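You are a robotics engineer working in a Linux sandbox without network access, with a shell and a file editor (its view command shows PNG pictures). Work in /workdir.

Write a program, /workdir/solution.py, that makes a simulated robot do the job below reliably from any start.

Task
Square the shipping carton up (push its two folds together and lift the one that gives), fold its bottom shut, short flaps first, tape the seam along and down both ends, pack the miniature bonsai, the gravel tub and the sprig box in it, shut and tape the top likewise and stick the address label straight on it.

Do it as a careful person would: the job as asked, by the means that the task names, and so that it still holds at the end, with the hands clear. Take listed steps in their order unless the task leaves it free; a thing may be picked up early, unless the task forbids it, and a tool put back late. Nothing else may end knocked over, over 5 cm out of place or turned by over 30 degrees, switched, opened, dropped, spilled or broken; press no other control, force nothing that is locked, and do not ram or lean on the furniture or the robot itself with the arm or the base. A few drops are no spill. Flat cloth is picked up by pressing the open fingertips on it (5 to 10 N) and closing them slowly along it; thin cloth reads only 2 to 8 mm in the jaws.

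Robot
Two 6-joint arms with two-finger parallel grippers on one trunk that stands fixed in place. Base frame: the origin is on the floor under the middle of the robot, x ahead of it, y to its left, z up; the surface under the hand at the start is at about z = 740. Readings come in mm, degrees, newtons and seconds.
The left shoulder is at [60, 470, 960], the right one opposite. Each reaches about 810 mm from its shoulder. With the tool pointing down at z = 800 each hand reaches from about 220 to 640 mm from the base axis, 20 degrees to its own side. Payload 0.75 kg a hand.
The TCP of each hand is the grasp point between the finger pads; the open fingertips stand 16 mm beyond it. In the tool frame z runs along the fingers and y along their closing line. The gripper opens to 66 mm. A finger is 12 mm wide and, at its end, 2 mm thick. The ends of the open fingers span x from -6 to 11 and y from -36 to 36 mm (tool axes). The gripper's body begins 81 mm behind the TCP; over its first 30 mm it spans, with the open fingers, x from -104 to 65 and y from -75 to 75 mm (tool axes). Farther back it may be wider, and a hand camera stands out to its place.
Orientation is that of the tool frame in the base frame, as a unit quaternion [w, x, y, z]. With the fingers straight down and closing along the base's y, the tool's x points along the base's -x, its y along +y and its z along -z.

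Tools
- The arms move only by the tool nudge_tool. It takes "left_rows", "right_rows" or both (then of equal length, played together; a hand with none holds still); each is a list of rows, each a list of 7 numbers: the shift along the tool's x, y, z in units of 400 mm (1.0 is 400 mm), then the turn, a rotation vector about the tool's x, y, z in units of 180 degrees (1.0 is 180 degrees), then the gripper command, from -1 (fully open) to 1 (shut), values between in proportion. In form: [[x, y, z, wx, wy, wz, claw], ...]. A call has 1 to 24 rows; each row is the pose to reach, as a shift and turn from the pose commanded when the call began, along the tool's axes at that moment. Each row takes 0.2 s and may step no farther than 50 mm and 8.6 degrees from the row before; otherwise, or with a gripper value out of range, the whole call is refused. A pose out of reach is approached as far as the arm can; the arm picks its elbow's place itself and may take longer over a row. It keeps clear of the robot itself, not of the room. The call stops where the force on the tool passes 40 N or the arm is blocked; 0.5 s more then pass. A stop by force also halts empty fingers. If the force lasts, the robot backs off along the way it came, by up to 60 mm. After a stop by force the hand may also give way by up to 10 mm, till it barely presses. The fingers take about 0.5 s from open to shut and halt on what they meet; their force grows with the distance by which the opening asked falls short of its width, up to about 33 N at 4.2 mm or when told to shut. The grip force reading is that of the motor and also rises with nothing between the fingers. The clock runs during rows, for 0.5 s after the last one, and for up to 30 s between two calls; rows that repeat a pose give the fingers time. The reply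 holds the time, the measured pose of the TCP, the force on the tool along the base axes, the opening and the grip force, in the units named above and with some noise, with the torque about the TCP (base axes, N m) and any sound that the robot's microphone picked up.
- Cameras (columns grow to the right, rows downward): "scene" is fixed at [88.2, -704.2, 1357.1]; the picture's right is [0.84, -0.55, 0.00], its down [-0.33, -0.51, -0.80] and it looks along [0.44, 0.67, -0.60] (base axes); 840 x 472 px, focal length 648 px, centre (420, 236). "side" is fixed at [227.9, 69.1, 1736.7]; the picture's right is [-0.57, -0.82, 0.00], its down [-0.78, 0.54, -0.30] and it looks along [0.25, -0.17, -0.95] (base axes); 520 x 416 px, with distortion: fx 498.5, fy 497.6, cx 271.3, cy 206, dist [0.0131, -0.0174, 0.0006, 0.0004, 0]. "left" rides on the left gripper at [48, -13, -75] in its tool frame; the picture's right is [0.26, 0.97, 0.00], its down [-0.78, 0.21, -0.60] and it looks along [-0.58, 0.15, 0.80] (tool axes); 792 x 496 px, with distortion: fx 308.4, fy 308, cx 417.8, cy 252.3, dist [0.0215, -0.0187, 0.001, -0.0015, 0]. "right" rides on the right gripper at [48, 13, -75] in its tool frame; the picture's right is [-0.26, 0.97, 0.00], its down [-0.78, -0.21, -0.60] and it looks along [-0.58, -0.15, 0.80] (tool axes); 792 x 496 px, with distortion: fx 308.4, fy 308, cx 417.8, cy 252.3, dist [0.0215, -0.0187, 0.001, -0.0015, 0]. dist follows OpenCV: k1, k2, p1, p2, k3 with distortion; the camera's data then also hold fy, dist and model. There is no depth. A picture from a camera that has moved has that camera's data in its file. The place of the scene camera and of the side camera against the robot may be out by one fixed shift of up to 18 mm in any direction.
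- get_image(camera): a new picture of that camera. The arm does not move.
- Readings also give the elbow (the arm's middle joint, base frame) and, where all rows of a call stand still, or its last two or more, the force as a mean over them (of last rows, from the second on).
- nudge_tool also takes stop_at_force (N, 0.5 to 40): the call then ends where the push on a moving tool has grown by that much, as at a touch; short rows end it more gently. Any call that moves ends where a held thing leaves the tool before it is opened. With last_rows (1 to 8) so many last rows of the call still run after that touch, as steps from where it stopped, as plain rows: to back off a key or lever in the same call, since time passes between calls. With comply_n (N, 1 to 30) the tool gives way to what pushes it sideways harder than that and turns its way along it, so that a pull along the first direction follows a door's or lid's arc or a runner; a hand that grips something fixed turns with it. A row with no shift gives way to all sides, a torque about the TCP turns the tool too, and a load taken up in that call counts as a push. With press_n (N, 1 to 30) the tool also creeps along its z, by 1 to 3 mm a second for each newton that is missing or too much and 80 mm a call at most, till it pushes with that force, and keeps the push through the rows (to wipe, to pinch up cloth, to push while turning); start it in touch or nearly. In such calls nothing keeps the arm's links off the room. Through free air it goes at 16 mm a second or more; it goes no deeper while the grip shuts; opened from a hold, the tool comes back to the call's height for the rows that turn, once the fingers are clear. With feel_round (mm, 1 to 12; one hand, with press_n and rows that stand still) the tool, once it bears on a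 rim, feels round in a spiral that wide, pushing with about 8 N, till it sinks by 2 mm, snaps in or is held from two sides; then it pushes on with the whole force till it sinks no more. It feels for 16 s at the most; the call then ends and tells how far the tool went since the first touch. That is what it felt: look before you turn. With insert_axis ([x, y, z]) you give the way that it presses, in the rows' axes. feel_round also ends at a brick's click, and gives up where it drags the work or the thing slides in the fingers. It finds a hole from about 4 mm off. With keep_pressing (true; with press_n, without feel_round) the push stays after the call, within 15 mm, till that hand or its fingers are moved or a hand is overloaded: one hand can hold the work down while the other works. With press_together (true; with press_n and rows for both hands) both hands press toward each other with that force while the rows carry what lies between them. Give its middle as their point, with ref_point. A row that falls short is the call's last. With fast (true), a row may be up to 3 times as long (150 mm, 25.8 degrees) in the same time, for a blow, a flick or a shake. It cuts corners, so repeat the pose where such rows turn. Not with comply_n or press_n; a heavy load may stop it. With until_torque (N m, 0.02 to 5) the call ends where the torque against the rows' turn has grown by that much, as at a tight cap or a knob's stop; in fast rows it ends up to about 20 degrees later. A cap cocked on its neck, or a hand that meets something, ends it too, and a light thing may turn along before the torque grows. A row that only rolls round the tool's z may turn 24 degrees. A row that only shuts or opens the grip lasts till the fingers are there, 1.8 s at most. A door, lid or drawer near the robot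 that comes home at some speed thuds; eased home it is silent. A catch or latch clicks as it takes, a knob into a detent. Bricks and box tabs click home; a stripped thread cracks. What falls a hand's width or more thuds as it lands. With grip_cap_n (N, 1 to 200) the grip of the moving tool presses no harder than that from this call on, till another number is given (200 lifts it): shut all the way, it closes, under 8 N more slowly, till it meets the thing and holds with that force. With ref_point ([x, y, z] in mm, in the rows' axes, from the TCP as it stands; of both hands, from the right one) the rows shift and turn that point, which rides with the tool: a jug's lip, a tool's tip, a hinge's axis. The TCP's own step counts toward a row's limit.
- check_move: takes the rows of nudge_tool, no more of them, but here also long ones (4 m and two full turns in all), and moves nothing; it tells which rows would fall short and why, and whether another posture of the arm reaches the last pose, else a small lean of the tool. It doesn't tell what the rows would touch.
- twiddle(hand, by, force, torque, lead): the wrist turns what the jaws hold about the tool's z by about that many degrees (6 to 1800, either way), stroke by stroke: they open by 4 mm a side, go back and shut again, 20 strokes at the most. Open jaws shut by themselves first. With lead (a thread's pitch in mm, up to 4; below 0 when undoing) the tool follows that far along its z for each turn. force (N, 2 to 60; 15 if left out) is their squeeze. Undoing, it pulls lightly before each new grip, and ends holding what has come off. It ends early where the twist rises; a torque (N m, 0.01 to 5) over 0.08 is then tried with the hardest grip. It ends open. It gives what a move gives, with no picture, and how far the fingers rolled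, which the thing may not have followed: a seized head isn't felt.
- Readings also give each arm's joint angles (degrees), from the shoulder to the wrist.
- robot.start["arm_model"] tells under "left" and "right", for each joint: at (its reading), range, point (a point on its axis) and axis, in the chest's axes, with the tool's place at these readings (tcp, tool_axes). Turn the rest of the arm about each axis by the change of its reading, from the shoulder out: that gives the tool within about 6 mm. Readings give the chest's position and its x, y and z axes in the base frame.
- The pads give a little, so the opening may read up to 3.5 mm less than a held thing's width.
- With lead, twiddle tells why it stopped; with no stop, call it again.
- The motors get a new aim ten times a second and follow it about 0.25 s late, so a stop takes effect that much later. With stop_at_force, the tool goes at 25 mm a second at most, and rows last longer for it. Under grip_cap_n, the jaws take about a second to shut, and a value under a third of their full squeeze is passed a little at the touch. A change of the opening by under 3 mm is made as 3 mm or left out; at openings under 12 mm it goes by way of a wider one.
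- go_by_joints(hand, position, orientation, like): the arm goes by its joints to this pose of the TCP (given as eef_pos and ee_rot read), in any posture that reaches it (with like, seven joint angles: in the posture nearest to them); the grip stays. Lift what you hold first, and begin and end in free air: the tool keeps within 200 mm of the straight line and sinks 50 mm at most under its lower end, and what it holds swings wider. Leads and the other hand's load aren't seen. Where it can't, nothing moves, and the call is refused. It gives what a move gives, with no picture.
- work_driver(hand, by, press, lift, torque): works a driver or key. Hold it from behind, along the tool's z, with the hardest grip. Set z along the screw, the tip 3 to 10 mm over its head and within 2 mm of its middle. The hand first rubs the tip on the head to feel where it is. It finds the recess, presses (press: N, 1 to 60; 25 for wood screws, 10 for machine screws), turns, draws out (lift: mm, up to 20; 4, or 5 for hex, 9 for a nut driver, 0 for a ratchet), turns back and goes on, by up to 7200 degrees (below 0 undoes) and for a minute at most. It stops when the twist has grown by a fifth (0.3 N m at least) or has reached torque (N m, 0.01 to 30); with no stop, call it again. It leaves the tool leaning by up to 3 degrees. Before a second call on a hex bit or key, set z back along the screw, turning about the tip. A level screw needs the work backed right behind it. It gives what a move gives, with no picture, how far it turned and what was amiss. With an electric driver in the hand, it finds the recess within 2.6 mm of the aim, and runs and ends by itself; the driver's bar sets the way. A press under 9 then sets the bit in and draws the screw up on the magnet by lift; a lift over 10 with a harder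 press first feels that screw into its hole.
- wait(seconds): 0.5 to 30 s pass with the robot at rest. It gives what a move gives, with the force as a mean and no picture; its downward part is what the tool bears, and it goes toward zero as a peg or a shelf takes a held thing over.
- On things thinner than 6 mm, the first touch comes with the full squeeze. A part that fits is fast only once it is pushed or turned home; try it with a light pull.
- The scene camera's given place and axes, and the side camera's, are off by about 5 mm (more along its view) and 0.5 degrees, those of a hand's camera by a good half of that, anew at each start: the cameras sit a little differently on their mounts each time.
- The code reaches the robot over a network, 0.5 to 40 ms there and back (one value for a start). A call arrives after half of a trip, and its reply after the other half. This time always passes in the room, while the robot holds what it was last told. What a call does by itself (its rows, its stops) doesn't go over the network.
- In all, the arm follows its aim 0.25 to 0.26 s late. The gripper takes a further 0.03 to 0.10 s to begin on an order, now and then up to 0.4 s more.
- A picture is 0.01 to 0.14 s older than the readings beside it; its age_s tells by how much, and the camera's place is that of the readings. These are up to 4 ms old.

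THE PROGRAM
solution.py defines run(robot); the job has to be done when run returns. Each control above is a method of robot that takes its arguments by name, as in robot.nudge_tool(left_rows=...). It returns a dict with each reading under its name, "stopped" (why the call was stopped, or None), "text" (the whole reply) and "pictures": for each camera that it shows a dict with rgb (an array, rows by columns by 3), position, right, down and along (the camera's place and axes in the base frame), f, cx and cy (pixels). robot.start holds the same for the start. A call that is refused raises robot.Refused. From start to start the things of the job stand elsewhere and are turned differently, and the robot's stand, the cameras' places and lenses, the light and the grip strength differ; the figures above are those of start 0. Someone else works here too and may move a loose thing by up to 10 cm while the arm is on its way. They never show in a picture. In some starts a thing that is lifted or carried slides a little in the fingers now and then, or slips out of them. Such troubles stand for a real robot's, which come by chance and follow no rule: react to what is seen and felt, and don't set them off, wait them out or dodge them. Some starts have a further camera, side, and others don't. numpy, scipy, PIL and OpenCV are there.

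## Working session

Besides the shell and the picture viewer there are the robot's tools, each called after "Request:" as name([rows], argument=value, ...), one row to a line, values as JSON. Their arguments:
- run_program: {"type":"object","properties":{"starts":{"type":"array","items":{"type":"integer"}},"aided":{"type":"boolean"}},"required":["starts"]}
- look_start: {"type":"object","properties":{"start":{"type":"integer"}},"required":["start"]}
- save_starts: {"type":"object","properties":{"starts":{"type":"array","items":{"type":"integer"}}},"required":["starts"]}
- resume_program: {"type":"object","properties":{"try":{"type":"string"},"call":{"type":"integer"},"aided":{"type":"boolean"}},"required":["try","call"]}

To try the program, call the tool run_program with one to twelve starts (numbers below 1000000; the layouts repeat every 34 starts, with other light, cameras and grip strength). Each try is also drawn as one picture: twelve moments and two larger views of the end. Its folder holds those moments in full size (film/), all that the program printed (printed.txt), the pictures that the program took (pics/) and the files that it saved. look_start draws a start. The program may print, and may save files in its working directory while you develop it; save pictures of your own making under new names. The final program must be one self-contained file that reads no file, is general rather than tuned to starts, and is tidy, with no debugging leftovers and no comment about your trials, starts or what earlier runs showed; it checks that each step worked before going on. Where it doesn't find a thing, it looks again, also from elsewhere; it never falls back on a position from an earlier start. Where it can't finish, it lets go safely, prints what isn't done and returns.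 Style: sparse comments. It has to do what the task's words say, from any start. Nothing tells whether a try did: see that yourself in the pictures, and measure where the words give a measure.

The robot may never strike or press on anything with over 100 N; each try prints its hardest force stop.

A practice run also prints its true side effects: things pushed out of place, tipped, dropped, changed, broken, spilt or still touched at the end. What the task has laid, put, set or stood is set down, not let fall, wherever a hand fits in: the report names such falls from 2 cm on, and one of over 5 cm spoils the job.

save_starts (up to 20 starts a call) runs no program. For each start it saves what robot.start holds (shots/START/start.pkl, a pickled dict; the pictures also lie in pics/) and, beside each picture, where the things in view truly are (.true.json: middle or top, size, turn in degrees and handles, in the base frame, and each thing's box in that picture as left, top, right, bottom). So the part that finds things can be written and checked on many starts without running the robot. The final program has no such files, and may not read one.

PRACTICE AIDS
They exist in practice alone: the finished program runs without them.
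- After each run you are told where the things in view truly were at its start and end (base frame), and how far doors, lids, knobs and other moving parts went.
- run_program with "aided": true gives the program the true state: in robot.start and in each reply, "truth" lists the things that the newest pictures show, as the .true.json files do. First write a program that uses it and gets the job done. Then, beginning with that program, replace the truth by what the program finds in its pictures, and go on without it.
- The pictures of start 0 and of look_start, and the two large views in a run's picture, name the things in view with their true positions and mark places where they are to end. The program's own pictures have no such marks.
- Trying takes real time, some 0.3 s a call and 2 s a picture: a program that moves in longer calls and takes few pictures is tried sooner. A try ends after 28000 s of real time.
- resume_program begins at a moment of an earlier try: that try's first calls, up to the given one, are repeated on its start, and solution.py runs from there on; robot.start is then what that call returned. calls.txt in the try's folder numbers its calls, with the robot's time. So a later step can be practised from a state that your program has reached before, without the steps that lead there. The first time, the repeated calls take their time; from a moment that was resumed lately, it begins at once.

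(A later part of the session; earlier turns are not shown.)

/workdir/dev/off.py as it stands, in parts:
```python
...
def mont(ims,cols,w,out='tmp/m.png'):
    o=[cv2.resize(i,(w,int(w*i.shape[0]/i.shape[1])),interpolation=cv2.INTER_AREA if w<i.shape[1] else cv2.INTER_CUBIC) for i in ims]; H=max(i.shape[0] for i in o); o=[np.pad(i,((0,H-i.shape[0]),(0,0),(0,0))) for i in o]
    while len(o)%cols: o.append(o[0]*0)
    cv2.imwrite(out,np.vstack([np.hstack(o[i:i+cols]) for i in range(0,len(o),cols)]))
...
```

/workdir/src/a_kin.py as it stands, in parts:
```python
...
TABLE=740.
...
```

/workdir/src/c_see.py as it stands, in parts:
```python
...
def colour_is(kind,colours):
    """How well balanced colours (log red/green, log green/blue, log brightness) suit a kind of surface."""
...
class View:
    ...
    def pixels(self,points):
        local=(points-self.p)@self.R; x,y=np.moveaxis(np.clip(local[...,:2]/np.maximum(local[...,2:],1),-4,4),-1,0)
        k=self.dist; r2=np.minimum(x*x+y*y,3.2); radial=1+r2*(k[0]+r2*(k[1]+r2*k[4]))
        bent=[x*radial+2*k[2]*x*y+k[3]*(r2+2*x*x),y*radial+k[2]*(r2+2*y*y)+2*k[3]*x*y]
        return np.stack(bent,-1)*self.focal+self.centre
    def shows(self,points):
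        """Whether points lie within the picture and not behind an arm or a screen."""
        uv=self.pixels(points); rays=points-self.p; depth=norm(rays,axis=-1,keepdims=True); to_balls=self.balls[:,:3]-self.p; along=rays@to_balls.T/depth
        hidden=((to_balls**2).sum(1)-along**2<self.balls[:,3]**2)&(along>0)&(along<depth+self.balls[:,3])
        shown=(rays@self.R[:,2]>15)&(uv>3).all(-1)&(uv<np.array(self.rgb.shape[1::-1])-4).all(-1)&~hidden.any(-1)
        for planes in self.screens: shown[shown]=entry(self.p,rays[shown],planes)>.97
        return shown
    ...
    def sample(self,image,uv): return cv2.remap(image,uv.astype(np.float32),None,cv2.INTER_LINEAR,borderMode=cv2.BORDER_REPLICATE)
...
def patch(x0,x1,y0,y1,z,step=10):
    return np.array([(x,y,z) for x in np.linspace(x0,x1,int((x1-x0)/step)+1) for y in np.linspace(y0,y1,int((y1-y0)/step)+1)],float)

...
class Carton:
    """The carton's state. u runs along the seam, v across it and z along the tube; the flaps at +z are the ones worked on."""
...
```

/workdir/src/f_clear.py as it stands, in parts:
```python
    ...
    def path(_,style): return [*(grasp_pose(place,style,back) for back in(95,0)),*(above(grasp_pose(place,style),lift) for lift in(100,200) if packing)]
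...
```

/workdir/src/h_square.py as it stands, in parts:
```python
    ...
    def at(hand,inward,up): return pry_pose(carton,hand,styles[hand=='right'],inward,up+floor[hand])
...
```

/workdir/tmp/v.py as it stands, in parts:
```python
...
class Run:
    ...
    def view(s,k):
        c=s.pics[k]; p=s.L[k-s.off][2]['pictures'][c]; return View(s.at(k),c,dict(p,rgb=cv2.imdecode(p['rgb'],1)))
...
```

```bash
cd /workdir; cat src/h_square.py; cat runs/126_start210*/out.txt | cut -c1-220 | head -70
```

```text
#: Squaring the carton up
def low_tip(R): return R[:,2]*TIP-np.sign(R[2,1])*R[:,1]*35
def pry_pose(carton,hand,style,inward=0.,up=0.):
    """The lower fingertip before the ledge of the lower flap (left) or before the fold that gives (right)."""
    turn,roll=style
    if hand=='right': R=orient(carton.head+163+turn,31,roll); return carton.at(274-inward,-112,up)-low_tip(R),R
    R=orient(carton.head+45+turn,33,roll)
    return carton.at(0,inward-142,up)-low_tip(R)-R[:,0]*6*np.sign(R[:,0]@carton.v),R
def backstop_pose(carton,style,back=0.):
    """The shut left hand at the fold that stays on the table."""
    turn,roll=style
    return by_tip(carton.at(-110-back,-turn,-1),orient(carton.head+turn,41,roll))
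def fold_pose(carton,shear,back=0.):
    """The open right hand behind the fold that gives."""
    return carton.at(121+150*cos(shear)+back,0,max(22.3,3.5+150*sin(shear))),orient(carton.head+180,80+24*ramp(shear,45,75),180)
def shear_pose(carton,hand,style,back=0.,askew=0.):
    """A hand pinching a long flap of the standing carton near the end on its side."""
    turn,roll=style
    if hand=='right': p,R=carton.flap('front',0,62,0,72),orient(carton.head+180,55+turn,roll)
    else: p,R=carton.flap('back',0,64,0,-62),frame(orient(carton.head,53+turn)[:,2]-carton.v*askew,carton.v)@rz(roll)
    return p-R[:,2]*back,R
def raising(carton,goal,style,t,back=0.):
    """The left hand's pose while it stands the lying carton up at the goal."""
    upright=carton.but(lying=False).toward(goal.but(shear=carton.shear),t); p,R=shear_pose(upright,'left',style,back,.22*(1-t)); M=spin(upright.d*90*(1-t))
    lying=carton.at(75*cos(carton.shear),0,carton.BOARD+75*sin(carton.shear)); mid=lying+(goal.mid-lying)*t
    mid[2]=TABLE+132*sin(90*t)+(lying[2]-TABLE)*cos(90*t)+min(30*t,8)
    return mid+M@(p-upright.mid),M@R
PINCHES=list(product((0,-12,12),(0,180)))
PRY_MOVES=[Move('left',lambda carton,style:[pry_pose(carton,'left',style,*at) for at in((0,60),(0,0),(20,0))],list(product((0,-8),(90,-90))),66),
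 Move('right',lambda carton,style:[pry_pose(carton,'right',style,*at) for at in((0,60),(0,0),(45,58))],list(product((0,15,30),(90,-90))),66)]
PUSH_MOVES=[Move('left',lambda carton,style:[above(backstop_pose(carton,style,12),70),backstop_pose(carton,style,12),backstop_pose(carton,style)],list(product((0,15,25),(90,-90)))),
 Move('right',lambda carton,_:[above(fold_pose(carton,5,16),70),*(fold_pose(carton,shear) for shear in(5,50,98))],gap=66)]
def raise_move(goal): return Move('left',lambda carton,style:[raising(carton.but(shear=max(carton.shear,45)),goal,style,*at) for at in((0,55),(0,0),(.33,0),(.66,0),(1,0))],[*PINCHES,(-22,0),(-22,180)],46)
def shear_move(hand): return Move(hand,lambda carton,style:[shear_pose(carton,hand,style,65),*(shear_pose(carton.but(shear=shear),hand,style) for shear in(carton.shear,148))],PINCHES,44)
def bench(rig,like,moves): return station(rig,moves,like,range(360,451,15),range(-30,91,15),range(-100,-69,5))
def shear_bench(rig): return bench(rig,Carton(385,15,-85,48),[Sweep(*({'shear':shear} for shear in(70,95,120,140))),*map(shear_move,HANDS),*(Move(m.hand,lambda carton,style,m=m:m.path(carton.but(shear=90),style),m.styles,m.gap) for m in FLAP_MOVES)])
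def bring_flat(rig):
    """Pushes the flat carton to where both hands can open it."""
    moves=[*PRY_MOVES,*PUSH_MOVES,raise_move(shear_bench(rig))]
    for _ in range(6):
        goal=rig.carton
        for may_drag in(False,True):
            with suppress(Trouble): goal=station(rig,moves,rig.carton,range(420,556,15),range(-200,-19,15),range(-105,-69,5),partial(first_push,rig,may_drag))
            if can_make(rig,moves,goal,0): break
        if goal is rig.carton: break
        shove(rig,*first_push(rig,may_drag,goal))
    if not can_make(rig,moves,least=-12): raise Trouble('there is no room to open the carton')
def pry(rig,entry):
    """Pins the lower layer and lifts the free fold, so that the walls keep enough of an angle to be pushed open. Returns the entry height for another try."""
    carton,*styles=approach(rig,*PRY_MOVES); floor={hand:0. for hand in HANDS}
    def at(hand,inward,up): return pry_pose(carton,hand,styles[hand=='right'],inward,up+floor[hand])
    def height(hand): p,R=rig[hand].pose; return (p+low_tip(R))[2]-TABLE-floor[hand]
    rig.move_both({h:at(h,0,12) for h in HANDS},25); rig.settle(*HANDS); rig.move_both({h:at(h,0,-7) for h in HANDS},5)
    floor={h:height(h) for h in HANDS}; DBG('floor',floor,MISS())
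    rig.move('left',*at('left',0,entry),step=5); rig.settle('left',tolerance=.7); rig.move('left',*at('left',19,entry),step=4); DBG('in',MISS('left'))
    for up in(3,-2):
        if height('left')<8.5 or up>0: rig.move('left',*at('left',20,up),step=3); DBG('pin',height('left'))
    pinned=height('left'); between=1.8<pinned<6.5
    if between:
        for up in(-2,0,1.5):
            rig.move('right',*at('right',0,up)); start=rig['right'].pose[0]; rig.move('right',*at('right',10,up),step=4); DBG('slide',up,rig['right'].pose[0]-start)
            if norm(rig['right'].pose[0]-start)>4.5: break
        rig.move('right',*at('right',24,up),step=4); DBG('under',MISS('right'))
        rig.play({'right':[at('right',24+.8*min(a,12)+142*(1-cos(a)),138*sin(a)) for a in np.arange(1.5,24.1,1.5)]}); DBG_LOOK('lifted'); rig.wait(12)
        rig.move('right',*at('right',38,25),step=6)
    rig.move('left',*at('left',20,pinned+3.5),step=5); rig.move('left',*at('left',-5,pinned+6.5),step=9)
    rig.move('right',*at('right',2,17),step=8); rig.move_both({h:at(h,0,60) for h in HANDS})
    expect(rig,carton.but(shear=2+2*between)); track(rig,('right',),shear=5)
    return entry if between else entry+2*np.sign(4-pinned)
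def push_folds(rig):
    """Pushes the two folds together and follows the one that rises."""
    carton,style,_=approach(rig,*PUSH_MOVES); left,right=rig['left'],rig['right']
    rig.move_both({'left':backstop_pose(carton,style,12),'right':fold_pose(carton,5,16)},30); rig.settle(*HANDS,tolerance=1.5)
    rig.move_both({'left':backstop_pose(carton,style),'right':fold_pose(carton,5)},6); shear=5
    for goal,force in((7,3.5),(10,6),(15,7.5),(25,7.5),(45,5.5),(70,4),(98,4)):
        right.exert(-carton.d*force); left.exert(carton.d*min(force,6))
        rig.play({'left':[left.aim],'right':[fold_pose(carton,a) for a in np.linspace(shear,goal,(goal-shear)//3+3)[1:]]}); shear=goal; DBG_LOOK(goal)
        if norm(right.miss)>35: break
    else: rig.wait(5)
    left.exert(); right.exert()
    rig.play({'left':[left.aim],'right':[fold_pose(carton,a,(shear-a)*.3) for a in np.arange(shear,min(39,shear-6),-5)]})
    rig.withdraw(left=UP*120-carton.d*20,right=UP*90+carton.d*40)
    expect(rig,carton.but(shear=shear/2)); track(rig,shear=20)
def open_tube(rig):
    entry=6
    for attempt in range(6):
        if rig.carton.shear>36: return
        if rig.carton.shear<25:
            bring_flat(rig)
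            if rig.carton.shear<3.8 or attempt: entry=pry(rig,entry)
            if not can_make(rig,PUSH_MOVES): bring_flat(rig)
        if rig.carton.shear>3.5: push_folds(rig)
    if rig.carton.shear<=36: raise Trouble('the carton did not open')
def stand_up(rig):
    """Stands the tube on its top flaps."""
    if not rig.carton.lying: return
    open_tube(rig); goal=shear_bench(rig); rest(rig,'right'); carton,style=approach(rig,raise_move(goal))
    rig.move('left',*raising(carton,goal,style,0,42)); rig.settle('left'); rig.move('left',*raising(carton,goal,style,0),step=15); pinch(rig,['left'])
    rig.play({'left':[raising(carton,goal,style,t) for t in np.linspace(0,1,16)[1:]]}); rig.shift('left',-UP*8,step=4); rig.grip(['left'],44)
    expect(rig,goal.but(shear=carton.shear)); rig.move('left',*shear_pose(rig.carton,'left',style,65),step=20); rig['left'].held=None; track(rig,shear=6)
def square(rig):
    """Shears the tube past square, as far as its creases need to come back to a right angle."""
    stand_up(rig); beyond=50.; goal=shear_bench(rig); within_reach(rig,map(shear_move,HANDS),shear_bench)
    for _ in range(5):
        if abs(rig.carton.shear-90)<3.5: return
        carton,*styles=approach(rig,*map(shear_move,HANDS)); way=np.sign(90-carton.shear)
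        def poses(state,back=0.): return {h:shear_pose(state,h,style,back) for h,style in zip(HANDS,styles)}
        def sweep(start,end): rig.play({h:[poses(start.toward(end,t))[h] for t in np.linspace(0,1,int(abs(end.shear-start.shear)/5)+2)[1:]] for h in HANDS})
        rig.move_both(poses(carton,40)); rig.settle(*HANDS); rig.move_both(poses(carton),15); pinch(rig,HANDS); far,upright=goal.but(shear=90+way*beyond),goal.but(shear=90)
        sweep(carton,far); DBG_LOOK('sheared'); rig.wait(3); sweep(far,upright); rig.settle(*HANDS,tolerance=2,tries=2); rig.grip(HANDS,44); rig.move_both(poses(upright,65),20)
        for hand in HANDS: rig[hand].held=None
        expect(rig,upright); short=way*(90-track(rig,shear=10).shear); beyond=min(beyond+1.5*short,66) if short>0 else 42
    if abs(rig.carton.shear-90)>6: raise Trouble('the carton is not square')
== 0 find the things #0
56 share 64 <350,-152,-102.1 s2.0L 0,0,0,0> |T 355,-157 y-102 t0 lw2
Trouble in the step "find the things": the views of the flat carton do not agree
survey:703
116 share 69 <347,-158,-102.3 s2.0L 0,0,0,0> |T 355,-157 y-102 t0 lw2
124 not found tape gun 455,-505,18 12.9 456,-510,19.6 48 0.6,0.9,0.3 |T 468,-507,769 y19 t0
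129 not found tape gun 355,260,-54 12 344,266,-55 6.8 3.5,4.5,7.1 |T 468,-507,769 y19 t0
132 not found tape gun 355,260,-54 12.1 344,267,-55 7.6 3.5,4.3,7.1 |T -
135 leaflet=708,-127,-87 tape gun=456,-508,19.7 label=331,509,-91 sprig box=392,26,-70 gravel tub=403,135,0 bonsai=371,238,0 10,212
== 1 make room for the carton #135
138 take sprig box 394,26,-71 |T 400,27,757 y110 t0 0,0,24,0
142 opening 49
147 parked sprig box 470,310,-38 105
150 take bonsai 372,238,0 |T 377,239,783 y-178 t0 320,0,28,0
154 opening 52
160 parked bonsai 340,310,6.9 20
163 take gravel tub 404,133,0 |T 410,136,771 y-123 t0 320,0,45,0
166 opening 49
172 parked gravel tub 550,380,34 105
== 2 open the carton #172
172 station <385,15,-85.0 s48.0 0,0,0,0> 99 94,10,10,10,10,10,10,10,10
172 station <435,-125,-105.0 s2.0L 0,0,0,0> 5.4 2,6.2,2.1,10,10
176 track 3 <347,-159,-102.0 s1.7L 0,0,0,0> 94 1.3 |T 355,-157 y-102 t0 
176 shove right 180,54,-1.3 False,95,0 <361,-107,-103.3 s1.7L 0,0,0,0>
182 track 3 <366,-98,-105.0 s1.8L 0,0,0,0> 94 1.5 |T 375,-98 y-105 t0 
184 track 4 <366,-98,-105.0 s1.9L 0,0,0,0> 67 1.5 |T 375,-98 y-105 t0 lw2
186 track 5 <367,-116,-101.6 s-4.4L 0,0,0,0> 43 1.6 |T 375,-98 y-105 t0 lw2
188 track 6 <368,-115,-102.9 s-2.7L 0,0,0,0> 30 1.4 |T 375,-98 y-105 t0 lw2
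190 track 7 <359,-120,-108.3 s5.5L 0,0,0,0> 26 1.2 |T 375,-98 y-105 t0 lw2
Trouble in the step "open the carton": the carton does not look as it should
open_tube:1122 bring_flat:1079 shove:921 track:657
213 review <366,-99,-105.3 s2.0L 0,0,0,0> 72 |T 375,-98 y-105 t0 lw2
213 station <385,15,-85.0 s48.0 0,0,0,0> 99 94,10,10,10,10,10,10,10,10
213 station <435,-125,-105.0 s2.0L 0,0,0,0> 5.4 2,2.1,10,10,6.2
Trouble in the step "open the carton": a pose was out of reach
open_tube:1122 bring_flat:1079 shove:918 approach:766 go:761 travel:294 play:207 check:217
236 review <366,-99,-105.3 s1.9L 0,0,0,0> 73 |T 375,-98 y-105 t0 lw2
236 station <385,15,-85.0 s48.0 0,0,0,0> 99 94,10,10,10,10,10,10,10,10
236 station <435,-35,-100.0 s1.9L 0,0,0,0> 8.7 3.6,0.2,7.8,10,10
240 track 3 <366,-98,-105.1 s2.0L 0,0,0,0> 90 1.1 |T 375,-98 y-105 t0 lw2
240 shove right 180,78,0 False,95,0 <386,-24,-105.1 s2.0L 0,0,0,0>
246 track 3 <389,-14,-104.7 s2.1L 0,0,0,0> 92 1 |T 398,-14 y-104 t0 lw2
246 station <435,-20,-100.0 s2.1L 0,0,0,0> 7.9 4.7,8.1,0.2,10,10
251 track 3 <389,-14,-104.7 s2.0L 0,0,0,0> 90 0.9 |T 398,-14 y-104 t0 lw2
251 shove right 90,52,4.7 False,110,0 <435,-23,-99.9 s2.0L 0,0,0,0>
260 track 3 <404,-14,-101.6 s2.0L 0,0,0,0> 77 1 |T 412,-14 y-102 t0 lw2
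260 station <435,-20,-100.0 s2.0L 0,0,0,0> 7.9 4.7,8.1,0.2,10,10
264 track 3 <404,-14,-101.5 s2.0L 0,0,0,0> 92 0.9 |T 412,-14 y-102 t0 lw2
264 shove right 90,34,1.6 False,110,0 <435,-20,-100.0 s2.0L 0,0,0,0>
270 track 3 <404,-14,-101.5 s2.1L 0,0,0,0> 75 1 |T 412,-14 y-102 t0 lw2
270 station <435,-20,-100.0 s2.1L 0,0,0,0> 7.9 4.7,8.1,0.2,10,10
274 track 3 <404,-14,-101.5 s2.0L 0,0,0,0> 90 0.9 |T 412,-14 y-102 t0 lw2
274 shove right 90,34,1.5 False,110,0 <435,-20,-100.0 s2.0L 0,0,0,0>
281 track 3 <403,-14,-101.7 s2.0L 0,0,0,0> 75 1 |T 412,-14 y-102 t0 lw2
281 station <435,-20,-100.0 s2.0L 0,0,0,0> 7.9 0.2,8.1,4.7,10,10
285 track 3 <404,-14,-101.5 s1.9L 0,0,0,0> 91 0.9 |T 412,-14 y-102 t0 lw2
285 shove right 90,34,1.7 False,110,0 <435,-20,-99.8 s1.9L 0,0,0,0>
292 track 3 <403,-14,-101.6 s2.0L 0,0,0,0> 75 1 |T 412,-14 y-102 t0 lw2
292 station <435,-20,-100.0 s2.0L 0,0,0,0> 7.9 0.2,8.1,4.7,10,10
297 track 3 <404,-14,-101.5 s1.9L 0,0,0,0> 91 0.9 |T 412,-14 y-102 t0 lw2
297 shove right 90,34,1.6 False,110,0 <435,-20,-99.9 s1.9L 0,0,0,0>
306 track 3 <404,-14,-101.5 s2.1L 0,0,0,0> 75 1 |T 412,-14 y-102 t0 lw2
Trouble in the step "open the carton": there is no room to open the carton
open_tube:1122 bring_flat:1080
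327 review <404,-16,-101.9 s2.0L 0,0,0,0> 64 |T 412,-14 y-102 t0 
327 station <385,15,-85.0 s48.0 0,0,0,0> 99 94,10,10,10,10,10,10,10,10
327 station <435,-20,-100.0 s2.0L 0,0,0,0> 7.9 0.2,8.1,4.7,10,10
332 track 3 <404,-14,-101.5 s1.9L 0,0,0,0> 90 0.9 |T 412,-14 y-102 t0 lw2
332 shove right 90,33,1.9 False,110,0 <434,-20,-99.5 s1.9L 0,0,0,0>
340 track 3 <404,-14,-101.5 s2.1L 0,0,0,0> 73 1 |T 412,-14 y-102 t0 lw2
```

```bash
cd /workdir; cat src/c_see.py; cat tmp/v.py; python3 tmp/v.py 126_start210 0 60 | head -40
```

```text
#: Seeing
def camera_axes(picture):
    u,_,v=np.linalg.svd(np.array([picture['right'],picture['down'],picture['along']],float).T)
    return u@v
def ramp(x,low,high): return np.clip((x-low)/(high-low),0,1)
def colour_is(kind,colours):
    """How well balanced colours (log red/green, log green/blue, log brightness) suit a kind of surface."""
    a,b,light=np.moveaxis(colours,-1,0)
    if kind=='table': return ramp(-a,.12,.22)*ramp(-np.abs(b),-.3,-.2)
    if kind=='solid': return 1-colour_is('table',colours)
    if kind=='card': return ramp(a+b,.16,.3)*ramp(a,-.02,.06)*ramp(b-.4*a,-.1,0)
    if kind=='red': return ramp(a,.4,.6)*ramp(-np.abs(b),-.45,-.33)
    if kind=='green': return ramp(-a,.15,.3)*ramp(b,.22,.4)
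    if kind=='purple': return np.maximum(ramp(a,0,.12)*ramp(-b,.12,.28),ramp(np.minimum(a,-b),.01,.04)*ramp(light,.05,.2)*ramp(-a,-.35,-.25))
    if kind=='white': return ramp(-np.hypot(a,b),-.24,-.14)*ramp(light,-.1,.15)
    return ramp(-np.hypot(a,b),-.26,-.16)*ramp(-light,.35,.6)

class View:
    """A picture with balanced colours, the true place of its camera and the arms as they stood."""
    def __init__(self,rig,name,picture):
        self.name=name; self.screens=(); self.given=(np.array(picture['position'],float),camera_axes(picture))
        self.focal=np.array([picture['f'],picture.get('fy',picture['f'])]); self.centre=np.array([picture['cx'],picture['cy']])-.5
        self.dist=np.array(picture.get('dist',[0]*5),float); self.rgb=cv2.GaussianBlur(picture['rgb'].astype(np.float32),(0,0),.7)
        balls=[arm_balls(arm.hand,arm.q,arm.opening) for arm in rig.arms.values()]
        self.balls=np.vstack([np.c_[centres[0],radii] for centres,radii in balls])
        if name=='scene': self.place(rig.scene_error)
        else:
            arm=rig[name]; self.lens=arm.lens; R=self.given[1]@arm.lens[1].T
            self.angles=arm.refined(arm.angles,self.given[0]-R@arm.lens[0],R); self.place(arm.error)
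        self.balls=self.balls[norm(self.balls[:,:3]-self.p,axis=1)>self.balls[:,3]+12]
        self.balance(rig.tints)
    def balance(self,tints):
        """Takes out the camera's colour cast and exposure by the look of the table."""
        logs=np.log(self.rgb+8); self.colours=np.dstack([logs[...,0]-logs[...,1],logs[...,1]-logs[...,2],logs.mean(2)])
        points=patch(320,700,-500,440,TABLE,12)[None]; uv=self.pixels(points); colours=self.sample(self.colours,uv)
        teal=self.shows(points)&(colours[...,0]<-.18)&(np.abs(colours[...,1])<.25)&(colours[...,2]>4)
        unclipped=colours[teal&(self.sample(self.rgb,uv).max(2)<235)]; count,tint=tints.get(self.name,(40,np.zeros(2)))
        if len(unclipped)>max(count,.6*teal.sum()): tint=np.median(unclipped[:,:2],0)-[-.36,.03]; tints[self.name]=(len(unclipped),tint)
        self.colours-=np.float32([*tint,np.median(colours[teal][:,2]) if teal.sum()>30 else 5])
    def place(self,error):
        if self.name=='scene': self.p,self.R=self.given[0]+error[:3],spin(error[3:])@self.given[1]
        else:
            p,R=mounted(self.name,error[12:],*fk(self.name,self.angles+error[:6])); self.p,self.R=p+R@(self.lens[0]+error[6:9]),R@spin(error[9:12])@self.lens[1]
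    def pixels(self,points):
        local=(points-self.p)@self.R; x,y=np.moveaxis(np.clip(local[...,:2]/np.maximum(local[...,2:],1),-4,4),-1,0)
        k=self.dist; r2=np.minimum(x*x+y*y,3.2); radial=1+r2*(k[0]+r2*(k[1]+r2*k[4]))
        bent=[x*radial+2*k[2]*x*y+k[3]*(r2+2*x*x),y*radial+k[2]*(r2+2*y*y)+2*k[3]*x*y]
        return np.stack(bent,-1)*self.focal+self.centre
    def shows(self,points):
        """Whether points lie within the picture and not behind an arm or a screen."""
        uv=self.pixels(points); rays=points-self.p; depth=norm(rays,axis=-1,keepdims=True); to_balls=self.balls[:,:3]-self.p; along=rays@to_balls.T/depth
        hidden=((to_balls**2).sum(1)-along**2<self.balls[:,3]**2)&(along>0)&(along<depth+self.balls[:,3])
        shown=(rays@self.R[:,2]>15)&(uv>3).all(-1)&(uv<np.array(self.rgb.shape[1::-1])-4).all(-1)&~hidden.any(-1)
        for planes in self.screens: shown[shown]=entry(self.p,rays[shown],planes)>.97
        return shown
    def over_table(self,points):
        """Whether points surely have the table as their background."""
        rays=points-self.p; x,y,_=(self.p+rays*(TABLE-self.p[2])/np.minimum(rays[:,2:],-1e-6)).T
        return (x>330)&(x<900)&(y>-650)&(y<390)
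    def past(self,carton):
        """This view, for things that the carton may hide."""
        view=copy(self); view.screens=[faces(board) for _,board in carton.parts()] if carton else()
        return view
    def sample(self,image,uv): return cv2.remap(image,uv.astype(np.float32),None,cv2.INTER_LINEAR,borderMode=cv2.BORDER_REPLICATE)
    def votes(self,kind,points):
        """+1 where a grid of points shows that kind of surface, -1 where it shows another, 0 where it is hidden."""
        colours=self.sample(self.colours,self.pixels(points)); known=self.shows(points)*(1 if kind=='dark' else 1-colour_is('dark',colours))
        return (2*colour_is(kind,colours)-1)*known,known

def slab(corner,a,b,c): ring=corner+np.array([a*0,a,a+b,b]); return np.array([ring,ring+c])
def brick(low,high): low=np.array(low,float); return slab(low,*np.diag(high-low))
def drum(x,y,z0,z1,r0,r1=None,n=20):
    angles=np.arange(n)*360/n
    return np.array([np.c_[x+r*cos(angles),y+r*sin(angles),np.full(n,z)] for z,r in((z0,r0),(z1,r1 or r0))])
def bar(x0,x1,y,z,half_width,half_height,radius):
    angles=np.arange(15,360,30); ring=np.c_[cos(angles),sin(angles)]; ring=np.sign(ring)*(np.array([half_width,half_height])-radius)+radius*ring+(y,z)
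    return np.array([np.c_[np.full(12,x),ring] for x in(x0,x1)])
def placed(parts,p,R): return [(kind,prism@R.T+p) for kind,prism in parts]
def faces(prism):
    """Outward normals and offsets of a prism's sides and two caps."""
    ring=prism[0]; cap=cross(ring[1]-ring[0],ring[2]-ring[1]); points=np.vstack([ring,prism[:,0]])
    normals=unit(np.vstack([cross(np.roll(ring,-1,0)-ring,prism[1]-ring),cap,cap]))
    normals*=np.sign(((points-prism.mean((0,1)))*normals).sum(1))[:,None]
    return normals,(normals*points).sum(1)
def entry(eye,rays,planes):
    """Where along each ray a convex body begins; infinite if the ray misses it."""
    slope=rays@planes[0].T+1e-9; t=(planes[1]-planes[0]@eye)/slope
    near,far=np.where(slope<0,t,0).max(1),np.where(slope>0,t,np.inf).min(1)
    return np.where(near<far,near,np.inf)
def corners(parts): return np.vstack([prism.reshape(-1,3) for _,prism in parts])
def outline(view,parts,step):
    """Points on the visible outline of the parts, as weights on their corners, with outward directions and kinds."""
    points=corners(parts); planes=[faces(prism) for _,prism in parts]; rows=[]; first=0
    for number,(kind,prism) in enumerate(parts):
        n=prism.shape[1]; front=planes[number][0]@view.p>planes[number][1]
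        for i in range(n if kind else 0):
            j=(i+1)%n
            for a,b,face in((i,j,n),(n+i,n+j,n+1),(j,n+j,j)):
                if front[i]!=front[face]:
                    count=int(norm(points[first+a]-points[first+b])/step+.5); rows+=[(first+a,first+b,(k+.5)/count,number) for k in range(count)]
        first+=2*n
    a,b,t,owner=np.array(rows).reshape(-1,4).T; a,b,owner=a.astype(int),b.astype(int),owner.astype(int); index=np.arange(len(t))
    weights=np.zeros((len(t),len(points))); weights[index,a]=1-t; weights[index,b]=t
    on=weights@points; rays=on-view.p; along=unit(points[b]-points[a]); out=unit(cross(along,rays))
    out*=np.sign(((on-np.array([prism.mean((0,1)) for _,prism in parts])[owner])*out).sum(1))[:,None]
    margin=out*norm(rays,axis=1,keepdims=True)*4/view.focal[0]; kinds=np.array([kind for kind,_ in parts])[owner]; keep=view.shows(on)&view.shows(on+margin)
    probes=np.vstack([rays+margin*t for t in(.12,.5,1)])
    for (kind,_),body in zip(parts,planes):
        keep&=entry(view.p,probes,body).reshape(3,-1).min(0)>np.where((kinds==kind)|(kinds=='solid'),9,1)
    uv=view.pixels(on); normal=unit((view.pixels(on+along)-uv)[:,::-1]*[1,-1]+1e-9)
    normal*=np.sign(((view.pixels(on+out)-uv)*normal).sum(1))[:,None]
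    return weights[keep],uv[keep],normal[keep],kinds[keep]
def edges(view,parts,reach,step):
    """Where the picture shows the parts' outline, searched up to reach pixels to either side."""
    weights,uv,normal,kinds=outline(view,parts,step)
    if not len(uv): return weights,uv,normal,0
    offsets=np.arange(-reach-4,reach+4.1,.5); line=uv[:,None]+normal[:,None]*offsets[:,None]; colours=view.sample(view.colours,line); rgb=view.sample(view.rgb,line)
    inside=np.zeros(line.shape[:2]); dark=colour_is('dark',colours)*np.isin(kinds,('card','solid'))[:,None]
    for kind in set(kinds): inside[kinds==kind]=colour_is(kind,colours[kinds==kind])
    inside*=1-dark; outside=(1-inside)*(1-dark); slope=norm(rgb[:,9:-7]-rgb[:,7:-9],axis=2)
    gate=np.maximum(inside[:,3:-13],inside[:,:-16])*np.minimum(outside[:,13:-3],outside[:,16:])
    peak=np.pad((slope[:,1:-1]>=slope[:,:-2])&(slope[:,1:-1]>=slope[:,2:]),((0,0),(1,1)))
    score=peak*(gate>.4)*(slope>4)*np.sqrt(slope)*gate/(1+(offsets[8:-8]/reach)**2); k=score.argmax(1); found=score.max(1)>0
    before,at,after=(slope[np.arange(len(k)),np.clip(k+i,0,slope.shape[1]-1)] for i in(-1,0,1))
    shift=offsets[8:-8][k]+.25*(before-after)/np.minimum(before-2*at+after,-1e-6)
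    vague=(dark.max(1)>.5)|(inside[:,-6:].mean(1)>.5)&~view.over_table(weights@corners(parts))
    return weights[found],(uv+normal*shift[:,None])[found],normal[found],(found|~vague).sum()
def solve(errors,x,guess,spread,scale,groups=None):
    """Robust least squares near a guess. Each group of errors may share a small shift of its picture."""
    J=np.stack([(errors(x+step)-errors(x-step))*5 for step in np.eye(len(x))*.1],1); e=errors(x); prior=1/np.asarray(spread,float)**2; start=x-guess
    if groups is not None: J=np.c_[J,groups]; prior=np.r_[prior,[1.5]*groups.shape[1]]; start=np.r_[start,np.zeros(groups.shape[1])]
    step=np.zeros(len(prior))
    for width in scale*np.array([3,2,1.4,1,1,1]):
        weight=.25/(1+((e+J@step)/width)**2)**2; H=J.T@(J*weight[:,None])+np.diag(prior)
        step=-np.linalg.solve(H,J.T@(weight*e)+prior*start)
    return x+step[:len(x)],e+J@step,np.sqrt(np.diag(np.linalg.inv(H)))[:len(x)]
def fit(views,shape,guess,spread,reaches=(24,12,6,4),step=7.):
    """Fits the numbers of a shape to its outline. Returns them, the share of outline confirmed, and their uncertainty."""
    x=guess=np.array(guess,float)
    for reach in reaches:
        seen=[edges(view,shape(x),reach,step) for view in views]; total=sum(s[3] for s in seen)
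        if sum(len(s[1]) for s in seen)<10: return guess,0.,np.array(spread,float)
        def errors(x):
            points=corners(shape(x))
            return np.concatenate([((view.pixels(weights@points)-uv)*normal).sum(1) for view,(weights,uv,normal,_) in zip(views,seen)])
        groups=np.vstack([np.kron(np.eye(len(views))[k],s[2]) for k,s in enumerate(seen)])
        x,left,doubt=solve(errors,x,guess,spread,max(1.5,reach/3),groups)
    close=np.concatenate([np.maximum(2,1.8*view.focal[0]/norm(s[0]@corners(shape(x))-view.p,axis=1)) for view,s in zip(views,seen)])
    return x,(np.abs(left)<close).sum()/total,doubt
def search(views,marks,low,high,heads,cell=5.,taken=()):
    """Best place and heading on the table for marks (kind, points on the thing), with the share of votes for it."""
    size=int(max(np.hypot(*points[:,:2].T).max() for _,points in marks)/cell)+1
    X,Y=np.meshgrid(*(np.arange(a-size*cell,b+(size+1)*cell,cell) for a,b in zip(low,high))); layers=[]
    for kind,points in marks:
        heights=np.round(points[:,2]/6)*6
        for z in set(heights):
            votes,known=np.sum([view.votes(kind,np.dstack([X,Y,X*0+TABLE+z])) for view in views],0)
            layers.append(((votes/(known+.5)).astype(np.float32),points[heights==z]))
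    best=(-np.inf,None); barred=sum(block_gap(thing,np.dstack([X,Y,X*0+TABLE+9])[size:-size,size:-size])<10 for thing in taken)
    for head in heads:
        score=-1e4*barred
        for votes,points in layers:
            kernel=np.zeros((2*size+1,)*2,np.float32); i,j=(np.round(points@rz(head).T/cell).astype(int)+size).T[:2]; np.add.at(kernel,(j,i),1)
            score=score+cv2.matchTemplate(votes,kernel,cv2.TM_CCORR)
        j,i=np.unravel_index(score.argmax(),score.shape); share=score[j,i]/sum(len(points) for _,points in marks)
        if share>best[0]: best=(share,np.array([low[0]+i*cell,low[1]+j*cell,head]))
    return best[::-1]
def patch(x0,x1,y0,y1,z,step=10):
    return np.array([(x,y,z) for x in np.linspace(x0,x1,int((x1-x0)/step)+1) for y in np.linspace(y0,y1,int((y1-y0)/step)+1)],float)

FLAPS=('left','right','front','back')
class Carton:
    """The carton's state. u runs along the seam, v across it and z along the tube; the flaps at +z are the ones worked on."""
    BOARD,FLAP,TOP=3.5,76.3,57.2
    def __init__(self,x,y,head,shear=90.,lying=False,closed_below=False):
        self.x,self.y,self.head,self.shear,self.lying,self.closed_below=x,y,head,shear,lying,closed_below
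        self.left=self.right=self.front=self.back=0.
    def but(self,**changes): other=copy(self); vars(other).update(changes); return other
    def toward(self,goal,t): return self.but(**{key:getattr(self,key)*(1-t)+getattr(goal,key)*t for key in('x','y','head','shear')})
    @property
    def d(self): return level(self.head)
    @property
    def v(self): return level(self.head+90)
    @property
    def mid(self): return np.array([self.x,self.y,TABLE+(self.TOP if self.closed_below else 131.5)])
    def at(self,u,v,z):
        """A point from the standing carton's middle, or from the table under the lying carton's lower wall."""
        return np.array([self.x,self.y,TABLE if self.lying else self.mid[2]])+self.d*u+self.v*v+UP*z
    def wall(self,name):
        """Middle, outward and lengthwise direction, length and hinge height of a wall of the standing carton."""
        slant=level(self.head+self.shear); sign=-1 if name in('left','front') else 1
        if name in('left','right'): middle,out,along,length,hinge=self.d*110,level(self.head+self.shear-90),slant,150,51.8
        else: middle,out,along,length,hinge=slant*75,self.v,self.d,220,55.7
        return self.mid+sign*(middle+out*self.BOARD/2),sign*out,along,length,hinge
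    def flap(self,name,angle,radius,off=0.,along=0.):
        middle,out,way,_,hinge=self.wall(name)
        return middle+UP*hinge+radius*(UP*cos(angle)-out*sin(angle))+off*(out*cos(angle)+UP*sin(angle))+way*along
    def parts(self):
        boards=[]
        for name in FLAPS:
            middle,out,along,length,hinge=self.wall(name); width=length-(7 if length<200 else 5)
            boards.append(slab(middle-along*length/2-out*self.BOARD/2-UP*hinge,along*length,UP*2*hinge,out*self.BOARD))
            for up,angle in((UP,getattr(self,name)),(-UP,90*self.closed_below)):
                way,thick=up*cos(angle)-out*sin(angle),(out*cos(angle)+up*sin(angle))*self.BOARD
                boards.append(slab(middle+up*hinge-along*width/2-thick/2,along*width,way*self.FLAP,thick))
        boards=np.array(boards)
        if self.lying: boards=(boards-self.mid)@spin(self.d*90).T+self.at(75*cos(self.shear),0,self.BOARD+75*sin(self.shear))
        return [('card',board) for board in boards]
    def block(self):
        points=corners(self.parts()); local=(points-points.mean(0))@rz(self.head)
        return block(points.mean(0),self.head,(local.min(0),local.max(0)))
    def marks(self):
        t=np.array(list(product((.08,.36,.64,.92),repeat=2))); boards=[board.mean(0) for _,board in self.but(x=0,y=0,head=0).parts()]
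        return [('card',np.vstack([b[0]+t[:,:1]*(b[1]-b[0])+t[:,1:]*(b[3]-b[0]) for b in boards])-UP*TABLE)]
    def fitted(self,views,reaches,spreads):
        def state(x): return self.but(**dict(zip(spreads,x)))
        x,share,doubt=fit(views,lambda x:state(x).parts(),[getattr(self,key) for key in spreads],list(spreads.values()),reaches)
        return state(x),share,max(doubt[0],doubt[1],2*doubt[2])
    def support(self,views,flap=None):
        """How much more of the outline, and of a short flap's free edge, is found than missed."""
        parts=self.parts(); total=sum(2*len(found)-expected for _,found,_,expected in(edges(view,parts,5,7.) for view in views))
        for view in views*(flap in HANDS):
            tip=np.array([self.flap(flap,getattr(self,flap),self.FLAP,0,along) for along in range(-63,64,7)]); across=unit(cross(tip[-1]-tip[0],tip-view.p))
            light=view.sample(view.colours,view.pixels(tip[:,None]+across[:,None]*np.arange(-5,6)[:,None]))[...,2]
            total+=(view.past(self).shows(tip)*np.sign(np.abs(light[:,3:]-light[:,:-3]).max(1)-.1)).sum()
        return total
    def matched(self,views,loose=(),place=25,shear=3):
        """The state that the views show, the share of its outline confirmed and its uncertainty. Only loose flaps may have moved."""
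        spreads={'x':place,'y':place,'head':place/3,'shear':shear}; state=self.fitted(views,(24,12,6),spreads)[0]
        reluctance=1.5+(max(state.support(views),0)/60 if loose and self.front==self.back==90 else 0)
        for name in loose:
            change=max((change for change in range(-110,111,5) if -35<getattr(self,name)+change<96),key=lambda change:state.but(**{name:getattr(self,name)+change}).support(views,name)-abs(change)**.5*reluctance)
            state=state.but(**{name:getattr(self,name)+change})
        state,share,doubt=state.fitted(views,(8,5,4),{**spreads,**dict.fromkeys(FLAPS*(not self.lying),2)})
        return state.but(**{name:getattr(self,name) for name in FLAPS if name not in loose}),share,doubt
    def settled(self): return self.but(**dict.fromkeys(FLAPS,90)) if self.front+self.back>140 else self
    def sought(self,views,reach):
        middle=np.array([self.x,self.y]); (x,y,head),_=search(views,self.marks(),middle-reach,middle+reach,self.head+np.arange(-45,46,5),8)
        return self.but(x=x,y=y,head=head)
import sys; sys.path.insert(0,'/workdir/dev'); from off import *
import io
def state(run,n):
    class Un(pickle.Unpickler):
        def persistent_load(s,n): return None if n=='ROBOT' else globals()[n]
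    return Un(io.BytesIO(pickle.load(open(rundir(run)+'/state.pkl','rb'))[n][1])).load()
class Run:
    "R=Run(name); R.view(call) -> View (R.rig's arms stand as at that call); R.T(call) -> truth; R.pics = {call: cam}"
    def __init__(s,run):
        s.name=run; s.S=pickle.load(open(rundir(run)+'/state.pkl','rb')); s.rig=state(run,max(s.S)); s.off=s.S[min(s.S)][0]; s.L=pickle.load(open(rundir(run)+'/log.pkl','rb'))
        s.pics={i+s.off:kw['camera'] for i,(n,kw,r) in enumerate(s.L) if n=='get_image'}; s.out=open(rundir(run)+'/out.txt').read().split('\n')
    def reading(s,k): return next(r for n,kw,r in s.L[k-s.off::-1] if 'left_eef_pos' in r)
    def at(s,k):
        for a in s.rig.arms.values(): a.update(s.reading(k))
        return s.rig
    def view(s,k):
        c=s.pics[k]; p=s.L[k-s.off][2]['pictures'][c]; return View(s.at(k),c,dict(p,rgb=cv2.imdecode(p['rgb'],1)))
    def T(s,k): return names(s.L[k-s.off][2])
    def snap(s,k): return state(s.name,max(n for n,(c,_) in s.S.items() if c<=k))
def pic(v,gain=1): return np.clip(v.rgb*gain,0,255).astype(np.uint8)[...,::-1].copy()
if __name__=='__main__':
    # v.py run cols width calls...   |   v.py run a b
    R=Run(sys.argv[1])
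    if len(sys.argv)==4: print(*[f'{k}{c[0]}' for k,c in R.pics.items() if int(sys.argv[2])<=k<=int(sys.argv[3])])
    else: mont([pic(R.view(int(k))) for k in sys.argv[4:]],int(sys.argv[2]),int(sys.argv[3]))
1s 2l 3r 8s 10r 13l 16l 19l 21l 24l 26l 28l 31l 33l 37r 39r 41r 44r 47r 50r 52r 55r
```

```bash
cd /workdir; python3 tmp/v.py 126_start210 4 400 8 10 16 19 21 24 26 28 31 33 37 39 41 44 47 50 52 55
```

```text
(no output)
```

View /workdir/tmp/m.png

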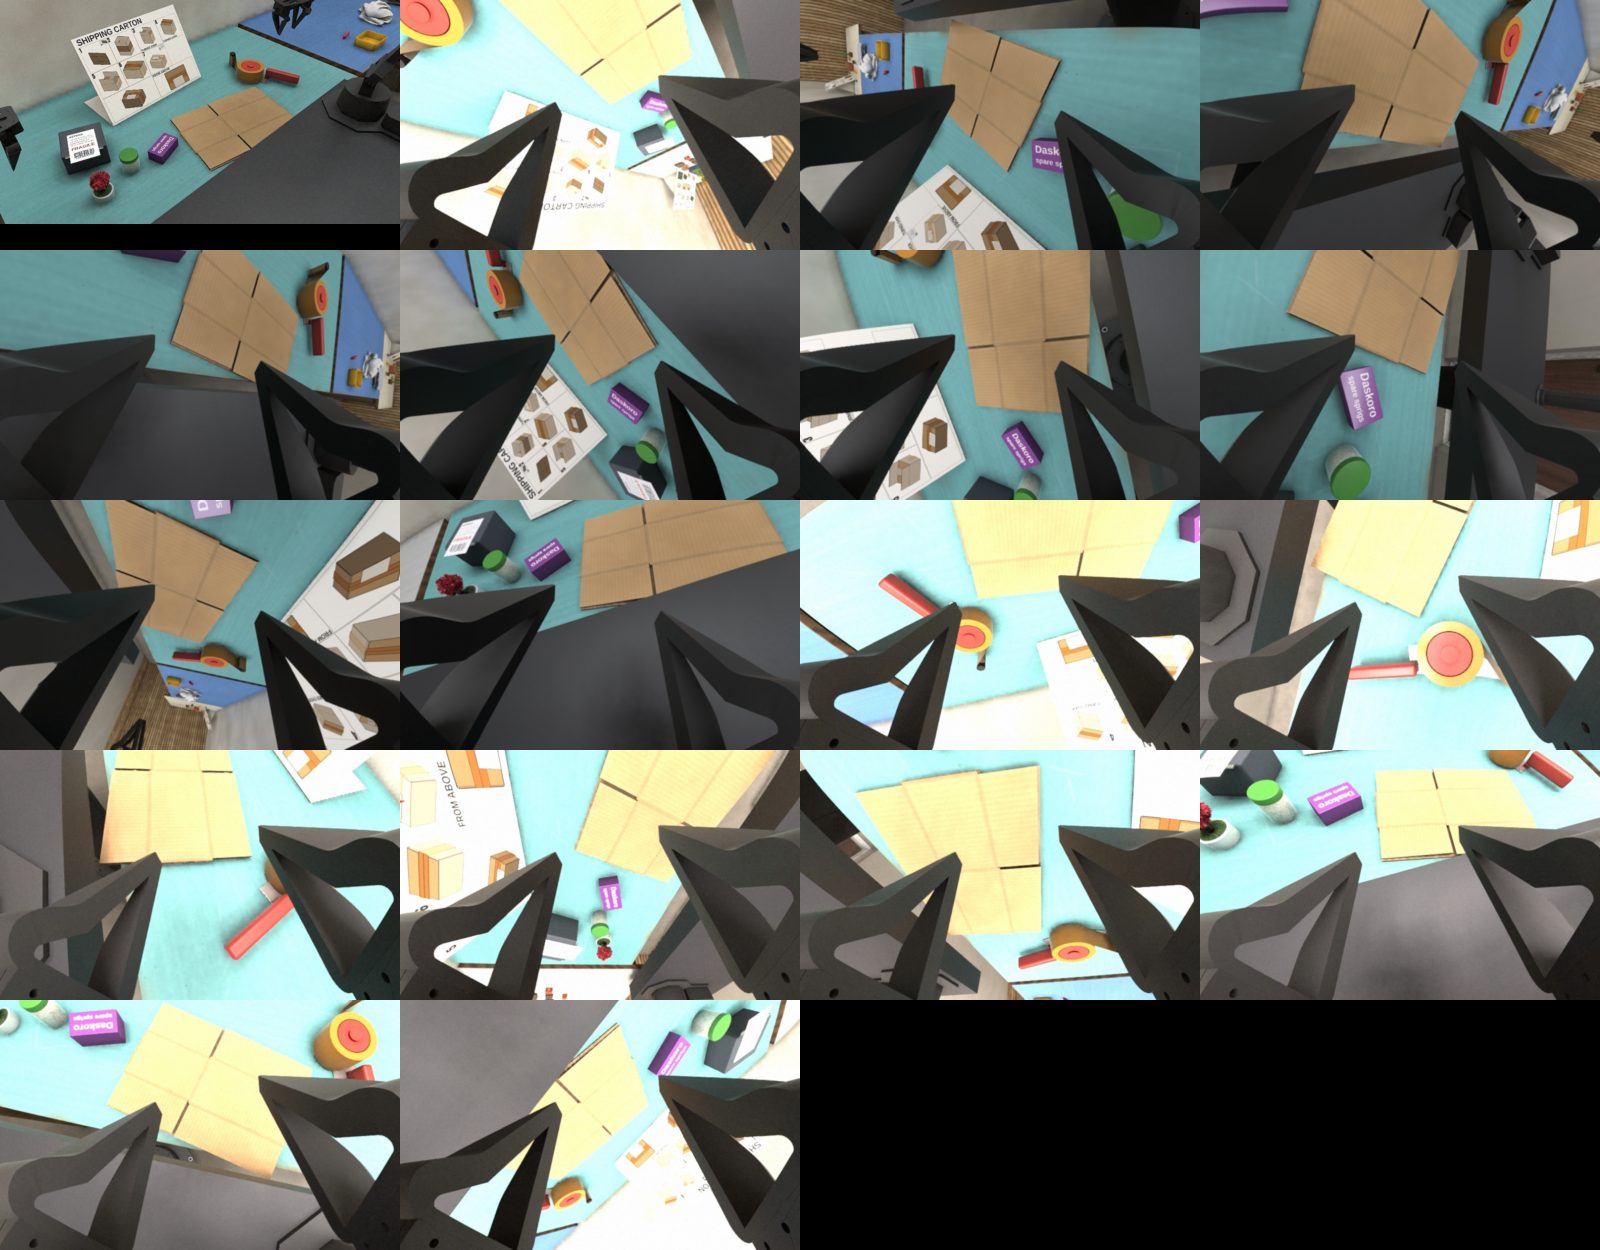

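```bash
cd /workdir; cat dev/off.py | head -60; cat > tmp/o1.py <<'E'
import sys; sys.path.insert(0,'/workdir/tmp'); from v import *
R=Run('126_start210'); print(R.rig.tints)
ims=[]
for k in (3,10,37,39,41,44,47,50,52,55):
    v=R.view(k); c=v.colours
    card=colour_is('card',c); tab=colour_is('table',c); red=colour_is('red',c); wh=colour_is('white',c)
    im=np.dstack([255*wh+0*card,200*tab+120*card+255*wh,255*card+255*wh]); im[red>.5]=(0,0,255); ims.append(np.clip(im,0,255).astype(np.uint8))
    flat=Carton(355,-157,-102,2,True); P=np.array([flat.at(u,w,7) for u in range(-60,220,20) for w in range(-100,101,20)])[None]; s=v.shows(P)
    pts=patch(320,700,-500,440,TABLE,12)[None]; t=v.shows(pts)&(v.sample(v.rgb,v.pixels(pts))[...,0]<v.sample(v.rgb,v.pixels(pts))[...,2]-25)
    print(k,'card rgb',np.median(v.sample(v.rgb,v.pixels(P))[s],0).round(),np.median(v.sample(c,v.pixels(P))[s],0).round(2),'table',np.median(v.sample(v.rgb,v.pixels(pts))[t],0).round(),np.median(v.sample(c,v.pixels(pts))[t],0).round(2))
mont(ims,4,400)
E
python3 tmp/o1.py
```

```text
# offline helpers: rebuild Views from logs
import sys,pickle,glob,json,time,os
os.chdir('/workdir')
for f in sorted(glob.glob('src/[a-y]_*.py')): exec(compile(open(f).read(),f,'exec'))
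def DBG(*a,**k): pass
np.set_printoptions(suppress=True,linewidth=190,precision=1)
DQ={7:{'left':[.57,-.08,.19,-1.95,.07,-.21],'right':[-1.09,.26,.15,4.09,-1.73,1.7]},1:{'left':[.08,.22,-.36,-.13,.24,3.56],'right':[-.11,-.09,.37,.55,-.93,.25]}}
def rundir(d): return sorted(glob.glob(f'runs/{d}*'))[0]
def load(d):
    L=[l for l in pickle.load(open(rundir(d)+'/log.pkl','rb')) if l[0]!='note']
    for n,kw,r in L:
        for p in r['pictures'].values(): p['rgb']=cv2.imdecode(p['rgb'],1)
    return L
def shot(s):
    st=pickle.load(open(f'shots/{s}/start.pkl','rb')); T={}
    for f in glob.glob(f'shots/{s}/pics/*.true.json'):
        for t in json.load(open(f))['things']: T[t['name']]=t
    st['truth']=list(T.values()); return st
class Fake:
    def __init__(s,st): s.start=st
def names(r): return {t['name'].replace('shipping carton ','').replace('shipping ',''):t for t in r.get('truth',[])}
def replay(L,rig):
    for i,(n,kw,r) in enumerate(L):
        if 'left_eef_pos' in r:
            for a in rig.arms.values(): a.update(r)
        if n in('get_image','start'):
            for c,p in r['pictures'].items():
                if c!='side': yield i,View(rig,c,p),names(r)
def draw(v,parts,reach=4,step=7.,z=1):
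    im=cv2.resize(np.clip(v.rgb,0,255).astype(np.uint8)[...,::-1],None,fx=z,fy=z,interpolation=cv2.INTER_CUBIC)
    for u in outline(v,parts,step)[1]: cv2.circle(im,tuple(int(round((x+.5)*z-.5)) for x in u),1,(0,0,255),-1)
    for u in edges(v,parts,reach,step)[1]: cv2.circle(im,tuple(int(round((x+.5)*z-.5)) for x in u),1,(0,255,0),-1)
    return im
def mont(ims,cols,w,out='tmp/m.png'):
    o=[cv2.resize(i,(w,int(w*i.shape[0]/i.shape[1])),interpolation=cv2.INTER_AREA if w<i.shape[1] else cv2.INTER_CUBIC) for i in ims]; H=max(i.shape[0] for i in o); o=[np.pad(i,((0,H-i.shape[0]),(0,0),(0,0))) for i in o]
    while len(o)%cols: o.append(o[0]*0)
    cv2.imwrite(out,np.vstack([np.hstack(o[i:i+cols]) for i in range(0,len(o),cols)]))
def crop(v,im,p,r,z=1):
    u=(v.pixels(np.array(p,float))*z).astype(int); im=np.pad(im,((r,r),(r,r),(0,0))); u=np.clip(u,0,[im.shape[1]-2*r,im.shape[0]-2*r]); return im[u[1]:u[1]+2*r,u[0]:u[0]+2*r]

def TRUE(*a): return ''
{'scene': (1360, array([-0., -0.])), 'left': (1075, array([-0., -0.]))}
3 card rgb [254. 241. 170.] [ 0.1  0.3 -0.1] table [202. 254. 254.] [-0.2  0.   0. ]
10 card rgb [253. 253. 185.] [-0.   0.3 -0. ] table [208. 254. 254.] [-0.2  0.   0. ]
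37 card rgb [253. 252. 181.] [ 0.   0.3 -0. ] table [208. 254. 254.] [-0.2  0.   0. ]
39 card rgb [254. 254. 195.] [0.  0.3 0. ] table [218. 254. 254.] [-0.2  0.   0. ]
41 card rgb [253. 253. 183.] [-0.   0.3 -0. ] table [202. 254. 254.] [-0.2 -0.   0. ]
44 card rgb [253. 244. 174.] [ 0.   0.3 -0. ] table [191. 254. 253.] [-0.3  0.  -0. ]
47 card rgb [254. 246. 174.] [ 0.   0.3 -0.1] table [203. 254. 254.] [-0.2  0.   0. ]
50 card rgb [253. 253. 184.] [ 0.   0.3 -0. ] table [199. 254. 254.] [-0.2  0.   0. ]
52 card rgb [253. 249. 177.] [ 0.   0.3 -0. ] table [205. 254. 254.] [-0.2  0.   0. ]
55 card rgb [253. 253. 188.] [ 0.   0.3 -0. ] table [213. 254. 254.] [-0.2  0.   0. ]
```

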